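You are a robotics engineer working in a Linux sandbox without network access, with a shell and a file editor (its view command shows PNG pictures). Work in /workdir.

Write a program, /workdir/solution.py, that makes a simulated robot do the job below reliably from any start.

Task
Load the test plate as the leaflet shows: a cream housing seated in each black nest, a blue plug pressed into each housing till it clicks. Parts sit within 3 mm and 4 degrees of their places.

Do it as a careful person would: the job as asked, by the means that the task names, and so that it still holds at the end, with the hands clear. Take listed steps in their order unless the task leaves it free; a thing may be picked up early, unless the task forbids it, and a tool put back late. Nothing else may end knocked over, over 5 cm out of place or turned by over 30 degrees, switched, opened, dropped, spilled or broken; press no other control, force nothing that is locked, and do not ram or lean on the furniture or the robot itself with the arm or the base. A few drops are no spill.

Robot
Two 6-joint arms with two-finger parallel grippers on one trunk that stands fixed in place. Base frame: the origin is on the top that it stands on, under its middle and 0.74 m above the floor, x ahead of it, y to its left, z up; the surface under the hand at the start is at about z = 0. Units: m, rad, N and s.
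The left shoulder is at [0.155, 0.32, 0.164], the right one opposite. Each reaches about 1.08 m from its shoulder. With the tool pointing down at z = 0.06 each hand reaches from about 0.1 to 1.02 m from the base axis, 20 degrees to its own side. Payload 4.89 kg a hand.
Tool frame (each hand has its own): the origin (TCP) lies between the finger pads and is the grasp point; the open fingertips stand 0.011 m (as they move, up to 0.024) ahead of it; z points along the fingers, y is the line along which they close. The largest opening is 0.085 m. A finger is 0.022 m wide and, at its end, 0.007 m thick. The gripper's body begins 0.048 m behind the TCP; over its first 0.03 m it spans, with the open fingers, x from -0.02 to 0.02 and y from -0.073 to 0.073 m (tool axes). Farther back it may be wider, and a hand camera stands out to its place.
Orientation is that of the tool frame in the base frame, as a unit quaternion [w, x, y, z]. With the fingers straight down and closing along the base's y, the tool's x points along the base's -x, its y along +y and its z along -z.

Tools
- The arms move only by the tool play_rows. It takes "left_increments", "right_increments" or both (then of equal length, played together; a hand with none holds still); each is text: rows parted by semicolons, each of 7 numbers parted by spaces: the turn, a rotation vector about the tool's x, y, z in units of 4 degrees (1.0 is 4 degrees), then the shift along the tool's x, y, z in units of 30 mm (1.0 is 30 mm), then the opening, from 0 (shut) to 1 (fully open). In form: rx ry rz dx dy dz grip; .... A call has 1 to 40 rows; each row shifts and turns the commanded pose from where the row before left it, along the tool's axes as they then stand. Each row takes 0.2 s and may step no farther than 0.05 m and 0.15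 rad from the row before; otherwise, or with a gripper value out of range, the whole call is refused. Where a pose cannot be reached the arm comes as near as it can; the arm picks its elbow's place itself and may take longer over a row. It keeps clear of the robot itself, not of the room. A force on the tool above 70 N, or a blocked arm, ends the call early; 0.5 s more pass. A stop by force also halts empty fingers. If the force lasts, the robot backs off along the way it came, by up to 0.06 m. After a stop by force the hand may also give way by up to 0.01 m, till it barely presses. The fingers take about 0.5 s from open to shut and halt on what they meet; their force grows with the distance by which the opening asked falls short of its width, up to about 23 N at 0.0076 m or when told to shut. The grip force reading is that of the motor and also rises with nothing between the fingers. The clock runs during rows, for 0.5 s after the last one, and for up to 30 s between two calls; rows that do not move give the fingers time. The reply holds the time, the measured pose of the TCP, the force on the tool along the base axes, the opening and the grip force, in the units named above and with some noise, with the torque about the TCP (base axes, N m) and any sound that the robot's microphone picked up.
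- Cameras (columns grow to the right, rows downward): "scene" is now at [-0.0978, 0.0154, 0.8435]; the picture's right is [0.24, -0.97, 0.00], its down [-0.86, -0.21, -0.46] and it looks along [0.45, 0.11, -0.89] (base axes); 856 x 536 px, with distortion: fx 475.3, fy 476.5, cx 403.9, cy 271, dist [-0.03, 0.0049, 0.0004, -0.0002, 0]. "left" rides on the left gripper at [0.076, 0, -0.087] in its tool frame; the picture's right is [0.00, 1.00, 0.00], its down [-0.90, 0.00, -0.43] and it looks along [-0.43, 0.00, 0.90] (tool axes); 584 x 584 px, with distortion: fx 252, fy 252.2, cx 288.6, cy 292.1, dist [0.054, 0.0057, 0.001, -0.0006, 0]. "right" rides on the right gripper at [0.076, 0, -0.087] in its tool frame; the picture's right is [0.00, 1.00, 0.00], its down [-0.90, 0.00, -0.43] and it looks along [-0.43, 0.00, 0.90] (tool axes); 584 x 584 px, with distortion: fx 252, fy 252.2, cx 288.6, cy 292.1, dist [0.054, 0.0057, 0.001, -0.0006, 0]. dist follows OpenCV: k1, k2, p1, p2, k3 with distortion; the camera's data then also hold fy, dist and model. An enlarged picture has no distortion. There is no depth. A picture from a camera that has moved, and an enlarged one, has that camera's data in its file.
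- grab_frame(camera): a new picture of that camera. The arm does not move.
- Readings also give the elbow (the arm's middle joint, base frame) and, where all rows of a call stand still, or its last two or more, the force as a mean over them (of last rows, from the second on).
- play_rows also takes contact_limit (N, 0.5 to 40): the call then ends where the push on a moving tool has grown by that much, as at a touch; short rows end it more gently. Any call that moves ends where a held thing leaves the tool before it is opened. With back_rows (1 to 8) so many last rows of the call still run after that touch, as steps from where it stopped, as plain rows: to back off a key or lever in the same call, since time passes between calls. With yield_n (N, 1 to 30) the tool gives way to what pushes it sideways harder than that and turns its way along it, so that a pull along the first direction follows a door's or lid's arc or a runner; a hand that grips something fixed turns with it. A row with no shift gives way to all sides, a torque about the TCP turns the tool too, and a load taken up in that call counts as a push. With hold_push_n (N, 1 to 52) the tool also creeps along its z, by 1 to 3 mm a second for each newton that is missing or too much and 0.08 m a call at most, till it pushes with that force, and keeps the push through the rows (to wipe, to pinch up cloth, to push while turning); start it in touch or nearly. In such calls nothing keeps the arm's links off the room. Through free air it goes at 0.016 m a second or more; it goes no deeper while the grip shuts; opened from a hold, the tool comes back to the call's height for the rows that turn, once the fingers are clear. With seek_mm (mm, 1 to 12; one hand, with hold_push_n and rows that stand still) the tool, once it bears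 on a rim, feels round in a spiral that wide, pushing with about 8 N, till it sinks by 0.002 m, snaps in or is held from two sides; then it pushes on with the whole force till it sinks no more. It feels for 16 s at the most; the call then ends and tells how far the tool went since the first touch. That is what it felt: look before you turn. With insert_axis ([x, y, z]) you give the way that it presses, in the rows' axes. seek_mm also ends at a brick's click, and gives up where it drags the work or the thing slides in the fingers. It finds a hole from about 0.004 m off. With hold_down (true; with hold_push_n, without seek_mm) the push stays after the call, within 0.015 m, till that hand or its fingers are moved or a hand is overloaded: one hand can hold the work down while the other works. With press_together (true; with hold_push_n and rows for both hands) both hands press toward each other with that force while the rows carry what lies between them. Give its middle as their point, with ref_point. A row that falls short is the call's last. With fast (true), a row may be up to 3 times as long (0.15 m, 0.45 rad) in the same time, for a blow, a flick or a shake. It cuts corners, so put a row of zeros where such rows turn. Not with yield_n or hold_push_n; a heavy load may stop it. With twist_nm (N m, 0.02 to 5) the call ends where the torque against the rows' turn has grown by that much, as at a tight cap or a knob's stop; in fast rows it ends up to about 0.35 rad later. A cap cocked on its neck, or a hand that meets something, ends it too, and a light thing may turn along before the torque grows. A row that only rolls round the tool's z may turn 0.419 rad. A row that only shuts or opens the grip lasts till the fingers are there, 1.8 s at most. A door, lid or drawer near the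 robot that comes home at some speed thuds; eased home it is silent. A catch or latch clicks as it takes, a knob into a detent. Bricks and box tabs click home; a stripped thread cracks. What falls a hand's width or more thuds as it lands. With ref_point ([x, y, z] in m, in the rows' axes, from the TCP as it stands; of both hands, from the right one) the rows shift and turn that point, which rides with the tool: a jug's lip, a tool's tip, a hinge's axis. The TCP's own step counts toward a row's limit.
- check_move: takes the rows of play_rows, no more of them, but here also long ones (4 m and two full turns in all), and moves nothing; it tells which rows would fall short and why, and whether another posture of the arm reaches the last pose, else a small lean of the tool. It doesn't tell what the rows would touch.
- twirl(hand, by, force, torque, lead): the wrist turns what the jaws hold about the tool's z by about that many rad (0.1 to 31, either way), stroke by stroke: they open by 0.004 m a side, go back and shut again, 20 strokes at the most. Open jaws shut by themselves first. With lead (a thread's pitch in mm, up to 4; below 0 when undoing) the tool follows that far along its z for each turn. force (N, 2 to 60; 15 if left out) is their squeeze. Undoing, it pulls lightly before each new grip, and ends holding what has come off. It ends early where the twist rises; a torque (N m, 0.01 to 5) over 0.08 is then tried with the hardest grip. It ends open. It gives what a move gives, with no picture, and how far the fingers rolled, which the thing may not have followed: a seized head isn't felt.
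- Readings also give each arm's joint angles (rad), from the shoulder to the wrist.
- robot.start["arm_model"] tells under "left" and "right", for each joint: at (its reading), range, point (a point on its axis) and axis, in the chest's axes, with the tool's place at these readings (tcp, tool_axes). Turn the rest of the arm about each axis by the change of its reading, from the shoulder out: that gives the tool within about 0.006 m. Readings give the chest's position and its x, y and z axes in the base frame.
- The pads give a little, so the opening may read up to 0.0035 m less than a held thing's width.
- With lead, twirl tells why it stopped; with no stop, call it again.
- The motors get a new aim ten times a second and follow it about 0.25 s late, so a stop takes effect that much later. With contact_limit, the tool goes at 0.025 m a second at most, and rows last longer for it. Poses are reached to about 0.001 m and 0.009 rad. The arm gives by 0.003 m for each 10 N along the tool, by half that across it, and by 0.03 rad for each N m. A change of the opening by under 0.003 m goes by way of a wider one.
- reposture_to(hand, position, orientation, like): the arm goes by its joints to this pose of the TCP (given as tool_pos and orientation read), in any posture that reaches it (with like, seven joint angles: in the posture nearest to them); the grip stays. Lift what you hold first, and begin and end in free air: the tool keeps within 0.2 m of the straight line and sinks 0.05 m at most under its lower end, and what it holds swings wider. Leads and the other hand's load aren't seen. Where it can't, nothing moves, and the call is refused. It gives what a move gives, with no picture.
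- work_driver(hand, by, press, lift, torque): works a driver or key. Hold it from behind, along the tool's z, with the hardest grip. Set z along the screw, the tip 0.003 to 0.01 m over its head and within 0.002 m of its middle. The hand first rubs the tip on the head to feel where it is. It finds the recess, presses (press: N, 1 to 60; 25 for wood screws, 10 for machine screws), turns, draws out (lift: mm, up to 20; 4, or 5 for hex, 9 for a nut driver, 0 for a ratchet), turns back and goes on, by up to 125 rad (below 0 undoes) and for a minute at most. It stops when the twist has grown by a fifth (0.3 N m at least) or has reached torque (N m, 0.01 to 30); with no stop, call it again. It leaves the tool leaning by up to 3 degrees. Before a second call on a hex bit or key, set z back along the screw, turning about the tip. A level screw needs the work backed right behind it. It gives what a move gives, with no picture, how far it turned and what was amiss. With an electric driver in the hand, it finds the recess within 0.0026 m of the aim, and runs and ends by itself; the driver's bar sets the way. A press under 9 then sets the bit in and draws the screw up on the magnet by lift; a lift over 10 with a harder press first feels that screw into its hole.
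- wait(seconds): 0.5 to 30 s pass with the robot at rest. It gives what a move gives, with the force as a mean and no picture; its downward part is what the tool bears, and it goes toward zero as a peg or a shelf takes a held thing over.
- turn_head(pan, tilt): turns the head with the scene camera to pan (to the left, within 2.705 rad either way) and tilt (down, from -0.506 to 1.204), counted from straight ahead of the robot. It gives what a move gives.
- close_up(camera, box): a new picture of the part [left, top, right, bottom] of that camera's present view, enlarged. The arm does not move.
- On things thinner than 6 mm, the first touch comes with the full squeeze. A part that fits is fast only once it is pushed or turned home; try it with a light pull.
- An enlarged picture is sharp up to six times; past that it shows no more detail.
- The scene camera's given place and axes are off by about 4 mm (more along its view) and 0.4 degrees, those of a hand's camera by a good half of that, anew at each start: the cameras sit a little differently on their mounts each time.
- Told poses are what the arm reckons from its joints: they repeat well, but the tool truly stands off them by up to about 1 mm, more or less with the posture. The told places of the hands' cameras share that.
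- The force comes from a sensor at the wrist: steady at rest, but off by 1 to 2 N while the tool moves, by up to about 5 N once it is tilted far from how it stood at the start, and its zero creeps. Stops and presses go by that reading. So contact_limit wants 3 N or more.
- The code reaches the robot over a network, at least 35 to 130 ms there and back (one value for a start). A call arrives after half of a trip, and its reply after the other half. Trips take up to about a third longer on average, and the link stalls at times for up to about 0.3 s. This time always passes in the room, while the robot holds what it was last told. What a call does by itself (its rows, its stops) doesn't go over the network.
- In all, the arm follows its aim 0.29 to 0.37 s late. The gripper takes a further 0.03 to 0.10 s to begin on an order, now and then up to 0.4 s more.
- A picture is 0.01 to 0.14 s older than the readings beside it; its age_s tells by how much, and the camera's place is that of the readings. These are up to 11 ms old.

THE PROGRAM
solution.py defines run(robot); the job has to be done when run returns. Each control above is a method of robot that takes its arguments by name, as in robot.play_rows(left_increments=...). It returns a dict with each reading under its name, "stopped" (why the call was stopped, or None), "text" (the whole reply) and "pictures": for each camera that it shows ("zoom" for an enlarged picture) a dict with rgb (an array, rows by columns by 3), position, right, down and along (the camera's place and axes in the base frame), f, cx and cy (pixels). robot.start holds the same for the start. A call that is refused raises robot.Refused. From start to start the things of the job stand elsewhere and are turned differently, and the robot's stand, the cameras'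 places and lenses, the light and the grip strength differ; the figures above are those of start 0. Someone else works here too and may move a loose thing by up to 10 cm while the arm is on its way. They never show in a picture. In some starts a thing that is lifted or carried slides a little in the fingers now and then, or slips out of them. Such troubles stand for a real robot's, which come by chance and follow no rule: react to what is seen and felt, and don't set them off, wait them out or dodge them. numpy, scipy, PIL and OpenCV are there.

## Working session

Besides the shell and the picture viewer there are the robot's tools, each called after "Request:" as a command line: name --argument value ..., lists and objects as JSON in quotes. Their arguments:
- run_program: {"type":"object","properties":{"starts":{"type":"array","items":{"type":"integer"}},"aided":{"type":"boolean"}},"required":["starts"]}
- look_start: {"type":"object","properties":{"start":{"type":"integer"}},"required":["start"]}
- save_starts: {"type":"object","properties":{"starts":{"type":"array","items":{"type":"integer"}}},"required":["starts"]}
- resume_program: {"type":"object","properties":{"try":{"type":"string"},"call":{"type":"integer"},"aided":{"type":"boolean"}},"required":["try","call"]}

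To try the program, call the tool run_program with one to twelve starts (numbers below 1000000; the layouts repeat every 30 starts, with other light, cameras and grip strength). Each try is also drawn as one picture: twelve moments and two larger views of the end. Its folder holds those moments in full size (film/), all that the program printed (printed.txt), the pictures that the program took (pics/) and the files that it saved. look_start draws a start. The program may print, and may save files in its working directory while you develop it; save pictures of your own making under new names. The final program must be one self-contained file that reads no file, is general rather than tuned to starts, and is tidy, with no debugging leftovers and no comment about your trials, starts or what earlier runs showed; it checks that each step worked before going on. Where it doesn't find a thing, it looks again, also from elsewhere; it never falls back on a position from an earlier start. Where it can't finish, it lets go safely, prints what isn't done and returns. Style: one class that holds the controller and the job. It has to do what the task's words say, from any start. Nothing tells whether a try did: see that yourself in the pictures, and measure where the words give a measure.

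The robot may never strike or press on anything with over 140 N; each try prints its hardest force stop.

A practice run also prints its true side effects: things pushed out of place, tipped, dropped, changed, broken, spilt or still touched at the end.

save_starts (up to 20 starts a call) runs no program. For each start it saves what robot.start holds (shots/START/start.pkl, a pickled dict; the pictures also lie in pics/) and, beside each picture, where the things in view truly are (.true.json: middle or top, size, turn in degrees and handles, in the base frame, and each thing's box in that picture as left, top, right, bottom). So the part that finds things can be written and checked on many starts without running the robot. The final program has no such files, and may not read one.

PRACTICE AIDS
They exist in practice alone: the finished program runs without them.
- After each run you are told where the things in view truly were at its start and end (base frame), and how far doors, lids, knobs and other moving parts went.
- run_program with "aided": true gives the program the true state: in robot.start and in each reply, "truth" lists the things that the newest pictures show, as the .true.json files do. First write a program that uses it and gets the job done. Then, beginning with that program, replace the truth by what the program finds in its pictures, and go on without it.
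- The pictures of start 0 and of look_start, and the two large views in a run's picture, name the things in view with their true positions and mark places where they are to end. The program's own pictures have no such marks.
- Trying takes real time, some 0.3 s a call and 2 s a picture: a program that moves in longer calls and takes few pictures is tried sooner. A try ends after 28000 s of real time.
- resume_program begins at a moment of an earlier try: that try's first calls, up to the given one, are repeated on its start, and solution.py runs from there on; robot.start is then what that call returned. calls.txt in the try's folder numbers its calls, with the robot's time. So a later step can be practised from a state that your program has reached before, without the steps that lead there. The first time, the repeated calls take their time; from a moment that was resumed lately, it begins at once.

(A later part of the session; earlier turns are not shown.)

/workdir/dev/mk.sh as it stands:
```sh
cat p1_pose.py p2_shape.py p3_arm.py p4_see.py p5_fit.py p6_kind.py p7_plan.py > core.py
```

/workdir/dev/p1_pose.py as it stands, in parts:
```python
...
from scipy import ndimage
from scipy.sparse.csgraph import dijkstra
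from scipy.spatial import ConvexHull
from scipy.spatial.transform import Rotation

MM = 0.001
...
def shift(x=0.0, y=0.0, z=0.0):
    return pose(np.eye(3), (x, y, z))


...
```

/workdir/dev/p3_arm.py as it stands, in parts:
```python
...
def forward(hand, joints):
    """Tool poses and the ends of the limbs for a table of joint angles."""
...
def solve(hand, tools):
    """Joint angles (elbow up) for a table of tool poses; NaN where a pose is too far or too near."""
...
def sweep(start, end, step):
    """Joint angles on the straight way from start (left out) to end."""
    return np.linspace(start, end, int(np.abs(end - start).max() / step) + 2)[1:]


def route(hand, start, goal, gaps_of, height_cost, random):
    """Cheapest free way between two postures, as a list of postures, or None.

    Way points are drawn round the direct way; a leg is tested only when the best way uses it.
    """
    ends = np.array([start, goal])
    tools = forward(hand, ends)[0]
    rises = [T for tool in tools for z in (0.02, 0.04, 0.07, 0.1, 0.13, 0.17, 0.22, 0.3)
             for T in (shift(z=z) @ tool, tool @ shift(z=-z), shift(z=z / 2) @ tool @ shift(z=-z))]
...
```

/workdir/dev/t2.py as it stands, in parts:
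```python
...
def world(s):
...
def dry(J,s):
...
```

```bash
cd /workdir/dev; python - <<'E'
s=open('p3_arm.py').read()
i=s.index('def route(')
s=s[:i]+'''def cheapest_way(nodes, costs, needs, gaps_of):
    """The numbers of the postures on the cheapest free way from the first to the last, or None.

    A leg is tested only when the cheapest way uses it; needs is the gap wanted at each posture.
    """
    free = set()
    for _ in range(80):
        total, before = dijkstra(csr_matrix(costs), directed=False, indices=len(nodes) - 1, return_predecessors=True)
        if np.isinf(total[0]):
            break
        way = [0]
        while way[-1] != len(nodes) - 1:
            way.append(before[way[-1]])
        for a, b in set(zip(way, way[1:])) - free:
            postures = sweep(nodes[a], nodes[b], 0.025)
            if (gaps_of(postures) < np.linspace(needs[a], needs[b], len(postures) + 1)[1:]).any():
                costs[a, b] = costs[b, a] = 0
            else:
                free.add((a, b))
        if free.issuperset(zip(way, way[1:])):
            return way
    return None


def route(hand, start, goal, gaps_of, height_cost, random):
    """A free way between two postures as a table of postures, or None; way points are drawn round the direct way."""
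    tools = forward(hand, [start, goal])[0]
    exits = [T for tool in tools for z in (0.015, 0.03, 0.05, 0.08, 0.11, 0.15, 0.2)
             for T in (shift(z=z) @ tool, tool @ shift(z=-z))]
    for count, scatter, wanted in ((0, 0, 0.015), (500, 0.06, 0.015), (1200, 0.08, 0.007), (1800, 0.16, 0.005)):
        share = random.uniform(-0.1, 1.1, (count, 1)) + random.normal(0, 0.2, (count, 6)) * (0, 0, 0, 0, 0, 1)
        drawn = start + np.clip(share, 0, 1) * (goal - start)
        drawn[:, 5] += random.normal(0, 3 * scatter, count)
        drawn = forward(hand, drawn)[0]
        drawn[:, :2, 3] += random.normal(0, scatter, (count, 2))
        drawn[:, 2, 3] = tools[:, 2, 3].min() + random.random(count) ** 2 * (np.ptp(tools[:, 2, 3]) + 0.25)
        nodes = solve(hand, [*exits, *drawn] if count else [])
        nodes = np.vstack([start, nodes[gaps_of(nodes) >= wanted], goal])
        needs = np.full(len(nodes), wanted)
        needs[[0, -1]] = np.minimum(gaps_of(nodes[[0, -1]]) - 2 * MM, wanted)
        spots = forward(hand, nodes)[0][:, :3, 3]
        spans = cdist(spots, spots) + 0.1 * cdist(nodes, nodes)
        costs = (spans + 0.02) * (1 + height_cost * (spots[:, None, 2] + spots[:, 2]) / 2)
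        near = spans <= np.sort(spans, axis=1)[:, :16].max(1, keepdims=True)
        way = cheapest_way(nodes, costs * (near | near.T), needs, gaps_of)
        if way:
            return nodes[way][cheapest_way(nodes[way], costs[np.ix_(way, way)], needs[way], gaps_of) or slice(None)]
    return None


'''
open('p3_arm.py','w').write(s)
s=open('p1_pose.py').read()
s=s.replace("from scipy.sparse.csgraph","from scipy.sparse import csr_matrix\nfrom scipy.sparse.csgraph").replace("from scipy.spatial.transform","from scipy.spatial.distance import cdist\nfrom scipy.spatial.transform")
open('p1_pose.py','w').write(s)
E
sh mk.sh; cat > t3.py <<'E'
exec(open('t2.py').read().split("if __name__")[0])
np.set_printoptions(precision=2,suppress=True,linewidth=200)
r0=route
def route(hand,start,goal,gaps_of,hc,random):
    t=time.time();w=r0(hand,start,goal,gaps_of,hc,random)
    if w is None:
        print(hand,hc,start,goal,gaps_of(np.array([start,goal]))*1000,forward(hand,np.array([start,goal]))[0][:,:3,3].ravel(),time.time()-t)
        print(np.round(gaps_of(np.linspace(start,goal,30))*1000))
    elif len(w)>2: print('  ',hand,hc,round(time.time()-t,1),forward(hand,w)[0][:,:3,3].round(2).tolist())
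    return w
for s in map(int,sys.argv[1:]): dry(world(s),s)
E
export OMP_NUM_THREADS=1; python t3.py 4 12 19 > a.log & python t3.py 25 11 2 > b.log; wait; cat a.log b.log
```

```text
   left 6 0.7 [[0.03, 0.67, 0.12], [0.13, 0.69, 0.17], [0.47, 0.27, 0.31], [0.49, 0.15, 0.2], [0.54, 0.1, 0.11]]
   left -1 0.3 [[0.55, 0.1, 0.15], [0.5, 0.17, 0.16], [0.23, 0.68, 0.17]]
   left 6 0.4 [[0.23, 0.64, 0.13], [0.25, 0.6, 0.17], [0.26, 0.54, 0.2], [0.27, 0.47, 0.15]]
   left 6 0.6 [[0.33, 0.64, 0.12], [0.35, 0.56, 0.2], [0.27, 0.33, 0.21], [0.28, 0.36, 0.14]]
   left 6 0.4 [[0.54, 0.1, 0.11], [0.28, 0.16, 0.12], [0.23, 0.22, 0.11], [0.26, 0.25, 0.14]]
   left 6 0.2 [[0.49, 0.17, 0.09], [0.48, 0.22, 0.12], [0.29, 0.47, 0.2]]
   right 6 0.2 [[0.4, 0.25, 0.09], [0.4, 0.25, 0.17], [0.37, 0.28, 0.2], [0.29, 0.36, 0.2]]
   right 6 0.3 [[0.13, 0.26, 0.09], [0.17, 0.31, 0.15], [0.25, 0.28, 0.19], [0.29, 0.25, 0.2]]
4 Lh(44,686)>(560, 100):6/0.5 Lh(229,657)>0:15/0.8 Lh(326,648)>1:0/0.6 Lh(560,100)>2:0/0.3 Lp(492,170)>0:11/0.9 Rp(396,245)>1:11/0.6 Rp(133,260)>2:0/0.7 366 34
   right 6 0.2 [[0.16, 0.18, 0.11], [0.2, 0.21, 0.11], [0.31, 0.27, 0.14]]
   right -1 0.2 [[0.33, 0.27, 0.19], [0.32, 0.18, 0.33], [0.09, -0.12, 0.62]]
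   left 6 0.5 [[0.34, 0.42, 0.12], [0.34, 0.42, 0.14], [0.31, 0.32, 0.21], [0.31, 0.24, 0.21], [0.28, 0.19, 0.15], [0.31, 0.16, 0.14]]
   left 6 0.5 [[0.44, 0.42, 0.12], [0.45, 0.39, 0.13], [0.45, 0.19, 0.25], [0.3, 0.08, 0.19], [0.31, 0.05, 0.14]]
   left -1 0.2 [[0.33, 0.05, 0.19], [0.33, 0.0, 0.18], [0.19, -0.1, 0.12]]
   left 6 0.4 [[0.19, -0.1, 0.09], [0.2, 0.05, 0.11], [0.22, 0.2, 0.17], [0.34, 0.27, 0.2]]
   left 6 0.3 [[0.48, -0.0, 0.09], [0.43, 0.13, 0.2], [0.34, 0.16, 0.2]]
   left -1 0.3 [[0.34, 0.16, 0.22], [0.2, 0.07, 0.16], [0.21, 0.07, 0.12]]
   left 6 0.3 [[0.21, 0.07, 0.09], [0.24, 0.1, 0.18], [0.34, 0.05, 0.2]]
12 Rh(181,176)>0:0/0.3 Lh(342,440)>1:0/0.5 Lh(439,437)>2:0/0.2 Lp(191,-103)>0:0/0.3 Lp(479,-2)>1:0/0.3 Lp(208,68)>2:0/0.4 279 30
   left 6 0.2 [[0.21, 0.68, 0.12], [0.23, 0.63, 0.18], [0.25, 0.57, 0.18], [0.31, 0.52, 0.14]]
   left 6 0.5 [[0.3, 0.68, 0.12], [0.33, 0.63, 0.18], [0.35, 0.52, 0.23], [0.31, 0.48, 0.2], [0.31, 0.42, 0.17], [0.31, 0.41, 0.14]]
   left 6 0.4 [[0.4, 0.68, 0.12], [0.37, 0.63, 0.2], [0.31, 0.38, 0.21], [0.29, 0.32, 0.15], [0.31, 0.3, 0.14]]
   left -1 0.1 [[0.33, 0.3, 0.19], [0.49, 0.23, 0.13], [0.49, 0.23, 0.12]]
   left 6 0.2 [[0.49, 0.23, 0.09], [0.43, 0.44, 0.2], [0.34, 0.52, 0.2]]
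   left -1 0.2 [[0.34, 0.52, 0.22], [0.33, 0.21, 0.15], [0.33, 0.21, 0.12]]
   left 6 0.2 [[0.33, 0.22, 0.09], [0.33, 0.26, 0.17], [0.34, 0.41, 0.2]]
   right -1 0.3 [[0.17, -0.14, 0.62], [0.26, -0.01, 0.33], [0.28, 0.04, 0.26], [0.21, 0.27, 0.12]]
   right 6 0.1 [[0.21, 0.27, 0.09], [0.24, 0.34, 0.18], [0.34, 0.3, 0.2]]
19 Lh(208,702)>0:0/0.3 Lh(305,700)>1:0/0.4 Lh(402,698)>2:0/0.2 Lp(492,230)>0:0/0.3 Lp(330,228)>1:11/0.5 Rp(208,270)>2:0/0.6 281 24
   left 6 0.3 [[0.1, 0.64, 0.12], [0.18, 0.59, 0.12], [0.23, 0.55, 0.12], [0.31, 0.52, 0.14]]
   left 6 0.4 [[0.3, 0.7, 0.12], [0.29, 0.54, 0.23], [0.31, 0.42, 0.17], [0.31, 0.41, 0.14]]
   left 6 0.5 [[0.4, 0.69, 0.12], [0.41, 0.63, 0.17], [0.41, 0.58, 0.21], [0.31, 0.38, 0.21], [0.29, 0.32, 0.15], [0.31, 0.3, 0.14]]
   left -1 0.2 [[0.33, 0.3, 0.19], [0.45, 0.37, 0.18], [0.47, 0.4, 0.12]]
   left 6 0.2 [[0.45, 0.4, 0.09], [0.47, 0.49, 0.18], [0.34, 0.52, 0.2]]
   right -1 0.5 [[0.17, -0.14, 0.62], [0.25, -0.05, 0.44], [0.3, 0.02, 0.3], [0.26, 0.05, 0.19], [0.18, 0.27, 0.12]]
   right 6 0.3 [[0.19, 0.26, 0.09], [0.2, 0.31, 0.1], [0.28, 0.38, 0.18], [0.32, 0.4, 0.21], [0.34, 0.41, 0.2]]
   right -1 0.2 [[0.32, 0.41, 0.22], [0.23, 0.35, 0.16], [0.17, 0.33, 0.12]]
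   right 6 0.2 [[0.16, 0.34, 0.09], [0.28, 0.36, 0.18], [0.34, 0.3, 0.2]]
25 Lh(109,650)>0:6/0.5 Lh(305,717)>1:0/0.4 Lh(401,706)>2:0/0.2 Lp(448,401)>0:11/0.6 Rp(196,260)>1:11/0.7 Rp(161,338)>2:11/0.8 268 23
   left 6 0.4 [[0.34, 0.71, 0.12], [0.29, 0.51, 0.22], [0.31, 0.41, 0.14]]
   left 6 0.5 [[0.44, 0.71, 0.12], [0.46, 0.55, 0.23], [0.3, 0.3, 0.18], [0.31, 0.3, 0.14]]
   left 6 0.4 [[0.2, 0.14, 0.09], [0.34, 0.27, 0.18], [0.34, 0.52, 0.2]]
   right -1 0.4 [[0.17, -0.14, 0.62], [0.28, 0.0, 0.26], [0.16, 0.27, 0.12]]
   right 6 0.3 [[0.17, 0.29, 0.09], [0.23, 0.37, 0.13], [0.28, 0.36, 0.17], [0.32, 0.36, 0.19], [0.34, 0.41, 0.2]]
   right -1 1.5 [[0.32, 0.41, 0.22], [0.38, 0.35, 0.25], [0.29, 0.26, 0.17], [0.14, 0.2, 0.12], [0.04, 0.27, 0.11]]
   right 6 0.4 [[0.04, 0.3, 0.09], [0.14, 0.22, 0.09], [0.2, 0.21, 0.1], [0.32, 0.24, 0.13], [0.32, 0.28, 0.21], [0.34, 0.3, 0.2]]
11 Lh(166,596)>0:15/1.7 Lh(342,727)>1:0/0.4 Lh(439,729)>2:0/0.2 Lp(200,135)>0:0/0.4 Rp(169,287)>1:11/0.8 Rp(43,304)>2:22/1.4 338 28
   left 6 0.1 [[0.12, 0.65, 0.12], [0.17, 0.65, 0.12], [0.31, 0.62, 0.14]]
   left 6 0.3 [[0.28, 0.78, 0.12], [0.31, 0.73, 0.18], [0.33, 0.62, 0.23], [0.31, 0.52, 0.17], [0.31, 0.51, 0.14]]
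   left 6 0.4 [[0.38, 0.78, 0.12], [0.39, 0.68, 0.21], [0.31, 0.48, 0.21], [0.31, 0.41, 0.18], [0.31, 0.4, 0.14]]
   left 6 0.2 [[0.53, 0.29, 0.09], [0.44, 0.54, 0.19], [0.34, 0.62, 0.2]]
   left -1 0.2 [[0.34, 0.62, 0.22], [0.42, 0.51, 0.2], [0.46, 0.34, 0.12]]
   left 6 0.2 [[0.46, 0.34, 0.09], [0.43, 0.49, 0.19], [0.34, 0.51, 0.2]]
   right -1 0.3 [[0.17, -0.14, 0.62], [0.26, -0.11, 0.58], [0.39, 0.11, 0.32], [0.21, 0.35, 0.12]]
   right 6 0.2 [[0.22, 0.36, 0.09], [0.27, 0.34, 0.13], [0.32, 0.36, 0.19], [0.34, 0.4, 0.2]]
2 Lh(127,666)>0:6/0.4 Lh(284,797)>1:0/0.3 Lh(381,798)>2:0/0.3 Lp(530,290)>0:0/0.3 Lp(456,344)>1:0/0.4 Rp(218,363)>2:11/0.9 274 18
```

```bash
cd /workdir/dev; ls -la; cat mk.sh; wc -l p*.py; cat p1_pose.py p2_shape.py
```

```text
total 27172
drwxr-xr-x 2 agent agent    4096 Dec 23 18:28 .
drwxr-xr-x 7 agent agent    4096 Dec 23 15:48 ..
-rw-r--r-- 1 agent agent     176 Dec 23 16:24 E24.npy
-rw-r--r-- 1 agent agent    2750 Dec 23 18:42 a.log
-rw-r--r-- 1 agent agent 2232026 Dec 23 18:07 a.png
-rw-r--r-- 1 agent agent    2641 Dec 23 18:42 b.log
-rw-r--r-- 1 agent agent  953206 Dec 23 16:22 b.png
-rw-r--r-- 1 agent agent    1215 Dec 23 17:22 c1.py
-rw-r--r-- 1 agent agent   46930 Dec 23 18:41 core.py
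-rw-r--r-- 1 agent agent    1306 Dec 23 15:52 e1.py
-rw-r--r-- 1 agent agent     962 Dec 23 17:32 e10.py
-rw-r--r-- 1 agent agent     768 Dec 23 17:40 e11.py
-rw-r--r-- 1 agent agent    1993 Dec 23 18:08 e12.py
-rw-r--r-- 1 agent agent    1392 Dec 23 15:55 e2.py
-rw-r--r-- 1 agent agent    1291 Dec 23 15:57 e3.py
-rw-r--r-- 1 agent agent    1289 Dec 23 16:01 e4.py
-rw-r--r-- 1 agent agent    1801 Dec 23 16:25 e5.py
-rw-r--r-- 1 agent agent    2202 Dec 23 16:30 e6.py
-rw-r--r-- 1 agent agent    1283 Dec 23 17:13 e7.py
-rw-r--r-- 1 agent agent     703 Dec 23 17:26 e8.py
-rw-r--r-- 1 agent agent    1003 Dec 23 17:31 e9.py
-rw-r--r-- 1 agent agent  715065 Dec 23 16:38 fit_g.png
-rw-r--r-- 1 agent agent 1208332 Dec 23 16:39 fit_h.png
-rw-r--r-- 1 agent agent 1401934 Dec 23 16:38 fit_p.png
-rw-r--r-- 1 agent agent    2037 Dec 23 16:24 g1.py
-rw-r--r-- 1 agent agent     635 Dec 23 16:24 g2.py
-rw-r--r-- 1 agent agent    1110 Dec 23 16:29 g3.py
-rw-r--r-- 1 agent agent    2517 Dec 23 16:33 g4.py
-rw-r--r-- 1 agent agent     865 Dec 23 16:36 g5.py
-rw-r--r-- 1 agent agent    4667 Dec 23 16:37 g6.py
-rw-r--r-- 1 agent agent    1334 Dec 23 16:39 h.log
-rw-r--r-- 1 agent agent     635 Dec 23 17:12 lay.py
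-rw-r--r-- 1 agent agent    5047 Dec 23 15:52 lib0.py
-rw-r--r-- 1 agent agent 4257667 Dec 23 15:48 m0.png
-rw-r--r-- 1 agent agent 3818819 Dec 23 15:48 m1.png
-rw-r--r-- 1 agent agent 4252247 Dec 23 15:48 m2.png
-rw-r--r-- 1 agent agent 4326251 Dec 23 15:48 m3.png
-rw-r--r-- 1 agent agent 4288998 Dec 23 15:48 m4.png
-rw-r--r-- 1 agent agent      89 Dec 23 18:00 mk.sh
-rw-r--r-- 1 agent agent     892 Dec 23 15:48 mont.py
-rw-r--r-- 1 agent agent   12465 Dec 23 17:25 old_geom.py
-rw-r--r-- 1 agent agent   12465 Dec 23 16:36 p1_geom.py
-rw-r--r-- 1 agent agent    2209 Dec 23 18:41 p1_pose.py
-rw-r--r-- 1 agent agent    5459 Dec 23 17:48 p2_shape.py
-rw-r--r-- 1 agent agent   11995 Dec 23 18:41 p3_arm.py
-rw-r--r-- 1 agent agent    4605 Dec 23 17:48 p4_see.py
-rw-r--r-- 1 agent agent   11090 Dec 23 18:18 p5_fit.py
-rw-r--r-- 1 agent agent    4975 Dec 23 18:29 p6_kind.py
-rw-r--r-- 1 agent agent    6597 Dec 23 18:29 p7_plan.py
-rw-r--r-- 1 agent agent    2690 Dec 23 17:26 p8_base.py
-rw-r--r-- 1 agent agent   25511 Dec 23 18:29 p9_job.py
-rw-r--r-- 1 agent agent    1574 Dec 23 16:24 rect.py
-rw-r--r-- 1 agent agent     796 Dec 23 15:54 sheet.py
-rw-r--r-- 1 agent agent     613 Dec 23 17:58 t1.py
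-rw-r--r-- 1 agent agent    3295 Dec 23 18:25 t2.py
-rw-r--r-- 1 agent agent     618 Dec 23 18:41 t3.py
-rw-r--r-- 1 agent agent     583 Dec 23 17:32 v1.py
-rw-r--r-- 1 agent agent     941 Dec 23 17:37 v2.py
-rw-r--r-- 1 agent agent    2584 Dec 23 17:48 v3.py
-rw-r--r-- 1 agent agent    1823 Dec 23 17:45 v4.py
-rw-r--r-- 1 agent agent     993 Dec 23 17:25 vt.py
cat p1_pose.py p2_shape.py p3_arm.py p4_see.py p5_fit.py p6_kind.py p7_plan.py > core.py
  283 p1_geom.py
   86 p1_pose.py
  104 p2_shape.py
  234 p3_arm.py
   97 p4_see.py
  210 p5_fit.py
   93 p6_kind.py
  124 p7_plan.py
   48 p8_base.py
  492 p9_job.py
 1771 total
"""Loads the test plate: a housing into each nest, then a plug into each housing."""
import itertools
from types import SimpleNamespace as Record

import cv2
import numpy as np
from scipy import ndimage
from scipy.sparse import csr_matrix
from scipy.sparse.csgraph import dijkstra
from scipy.spatial import ConvexHull
from scipy.spatial.distance import cdist
from scipy.spatial.transform import Rotation

MM = 0.001
DEGREE = np.pi / 180
AHEAD, LEFT, UP = np.eye(3)


# ---------------------------------------------------------------- poses

def length(v):
    return np.linalg.norm(v, axis=-1)


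def unit(v):
    return np.asarray(v, float) / np.maximum(length(v), 1e-12)[..., None]


def wrap(angle):
    return (angle + np.pi) % (2 * np.pi) - np.pi


def pose(rotation, position):
    T = np.tile(np.eye(4), np.shape(position)[:-1] + (1, 1))
    T[..., :3, :3], T[..., :3, 3] = rotation, position
    return T


def shift(x=0.0, y=0.0, z=0.0):
    return pose(np.eye(3), (x, y, z))


def turn(x=0.0, y=0.0, z=0.0):
    return pose(cv2.Rodrigues(np.array([x, y, z], float))[0], (0, 0, 0))


def inverse(T):
    return np.linalg.inv(T)


def place(T, points):
    return np.asarray(points, float) @ T[:3, :3].T + T[:3, 3]


def rotation_of(T):
    return Rotation.from_matrix(T[..., :3, :3]).as_rotvec()


def heading(T):
    return np.arctan2(T[1, 0], T[0, 0])


def angle_between(a, b):
    return np.arccos(np.clip((a * b).sum(-1), -1, 1))


def apart(A, B):
    """Distance and angle between two poses."""
    return length((A - B)[..., :3, 3]), length(rotation_of(inverse(A) @ B))


def spun_like(T, other):
    """The pose with T's place and z axis that is turned least from the other pose."""
    about = np.cross(other[:3, 2], T[:3, 2])
    return pose((turn(*unit(about) * angle_between(other[:3, 2], T[:3, 2])) @ other)[:3, :3], T[:3, 3])


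def straight(A, B, step):
    """Poses on the straight way from A (left out) to B."""
    distance, angle = apart(A, B)
    count = int(max(distance / step, angle / (3 * step))) + 1
    about = rotation_of(inverse(A) @ B)
    return [pose((A @ turn(*about * s))[:3, :3], A[:3, 3] + s * (B - A)[:3, 3])
            for s in np.arange(1, count + 1) / count]


# ---------------------------------------------------------------- shapes (drawn in mm)

def block(x, y, z):
    return list(itertools.product(x, y, z))


def rounded(x, y, radius, heights):
    """Upright prism on a rectangle with round corners."""
    corners = [(x[1] - radius, y[1] - radius), (x[0] + radius, y[1] - radius),
               (x[0] + radius, y[0] + radius), (x[1] - radius, y[0] + radius)]
    return [(cx + radius * np.cos(a), cy + radius * np.sin(a), z)
            for k, (cx, cy) in enumerate(corners)
            for a in (k + np.arange(4) / 3) * np.pi / 2 for z in heights]


def turned(axis, centre, *sections):
    """Round body along an axis; each section is (place on the axis, radius)."""
    return [np.insert(np.add(centre, radius * np.array([np.cos(a), np.sin(a)])), axis, along)
            for along, radius in sections for a in np.arange(24) * np.pi / 12]


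def shape(solids, soft=(), circles=(), spacing=2.5):
    """Model made of convex solids, with points along every edge that a picture may show.

    Edges of soft solids show in outline only. Circles are marks on a face:
    (axis, side that faces out, centre, place on the axis, radius).
    An edge row holds point, direction, both face normals and whether it is sharp.
    """
    rows, planes, corners = [], [], []
    for number, points in enumerate([*solids, *soft]):
        points = np.array(points, float)
        hull = ConvexHull(points)
        corners.append(points[hull.vertices] * MM)
        planes.append(np.unique(hull.equations.round(5), axis=0) * (1, 1, 1, MM))
        for face, neighbours in enumerate(hull.neighbors):
            for opposite, other in enumerate(neighbours):
                first, second = hull.equations[[face, other], :3]
                if other < face or first @ second > 0.9995:
                    continue
                a, b = points[np.delete(hull.simplices[face], opposite)]
                count = max(1, round(length(b - a) / spacing))
                sharp = number < len(solids) and first @ second < 0.75
                rows += [[*(a + (b - a) * (k + 0.5) / count) * MM, *unit(b - a), *first, *second, sharp]
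                         for k in range(count)]
    for axis, side, centre, along, radius in circles:
        normal = np.eye(3)[axis] * side
        for a in np.linspace(0, 2 * np.pi, max(10, int(9 * radius / spacing)), endpoint=False):
            spoke = np.insert([np.cos(a), np.sin(a)], axis, 0)
            point = np.insert(np.array(centre, float), axis, along) + radius * spoke
            rows.append([*point * MM, *np.cross(normal, spoke), *normal, *normal, True])
    points = np.vstack(corners)
    return Record(edges=np.array(rows), planes=planes, corners=corners, points=points,
                  middle=(points.min(0) + points.max(0)) / 2, size=np.ptp(points, axis=0),
                  boxes=np.array([(part.min(0), part.max(0)) for part in corners]))


# Housing: origin under the middle of its foot, x toward the connector, the tube at -x.
HOUSING = shape(
    solids=[
        [(x, y, z) for x, z in ((45.2, 0), (9.8, 0), (0, 4), (-11, 14), (45.2, 14)) for y in (-23.5, 23.5)],
        block((-22, 45.5), (-22.6, 22.6), (33, 66.3)),
        block((-22, 11.7), (-23.8, 23.8), (62.7, 66.5)),
        block((47, 73.5), (-18, 18), (11, 66.8)),
        block((47, 72.5), (-12.8, 12.8), (66.8, 92.3)),
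        block((-57.5, -22), (-22.8, 22.8), (65, 66.8)),
        turned(0, (0, 70.3), (-73.5, 19.2), (-68.7, 19.2)),
        turned(2, (-4.9, 0), (66, 14.5), (80.6, 14.5)),
    ],
    soft=[
        rounded((-70.5, 46), (-25.3, 25.3), 7, (19.8, 32.8)) + rounded((-70.5, 46), (-23.5, 23.5), 5, (14.3,)),
        rounded((-22, 46), (-26, 26), 4, (32, 45.3)),
        turned(0, (0, 70.3), (-68.7, 18), (-32.4, 17.5), (-17.5, 11)),
        rounded((11.3, 45.2), (-15, 15), 4, (66, 83)) + rounded((12.8, 45.2), (-13, 13), 3, (85.5,)),
        turned(1, (45.3, 97.1), (7.5, 7.3), (11.2, 7.3)) + block((38, 52.6), (7.5, 11.2), (85,)),
    ],
    circles=[(2, 1, (-4.9, 0), 80.6, 11.5), (0, -1, (0, 70.3), -73.5, 15.2)])

# Plug: origin under the middle of its spigot.
PLUG = shape(
    solids=[turned(2, (0, 0), (7.5, 14.5), (10, 14.5))],
    soft=[turned(2, (0, 0), (0, 9.7), (2, 11.2), (7.5, 11.2)),
          turned(2, (0, 0), (10, 9), (25, 9), (26, 7.9))],
    circles=[(2, 1, (0, 0), 26, 7.9)], spacing=1.5)

# Plate: origin on the bench under the middle nest's screws, x toward the uprights.
NEST_Y = (110, 0, -110)
PLATE = shape(
    solids=[rounded((-126.5, 0), (-174, 174), 46, (0, 12)) + block((72,), (-174, 174), (0, 12))]
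    + [np.add(solid, (0, y, 0)) for y in NEST_Y for solid in (
        rounded((-68.5, 54.5), (-33.6, 33.6), 3, (12, 30)),
        block((32.5, 54.5), (11, 33.6), (30, 43.3)),
        block((32.5, 54.5), (-33.6, -11), (30, 43.3)),
        block((54.8, 62), (-33.6, 33.6), (12, 133.3)))],
    circles=[mark for y in NEST_Y for mark in (
        (2, 1, (0, y - 12), 30.3, 3.1), (2, 1, (0, y + 12), 30.3, 3.1), (0, -1, (y, 101.5), 54.5, 17.3))],
    spacing=4)
NEST_TOPS = shape([block((-68.5, 54.5), (y - 33.6, y + 33.6), (28, 30)) for y in NEST_Y], spacing=50)

# Leaflet: origin under the middle of its lower edge, from which it leans back along x.
BOARD = shape([[(x + thick, y, z) for x, z in ((0, 0), (150, 264)) for y in (-210, 210) for thick in (0, 2)]],
              spacing=10)
BOARD_FOOT = shape([block((0, 100), (-210, 210), (0, 1))], spacing=50)
```

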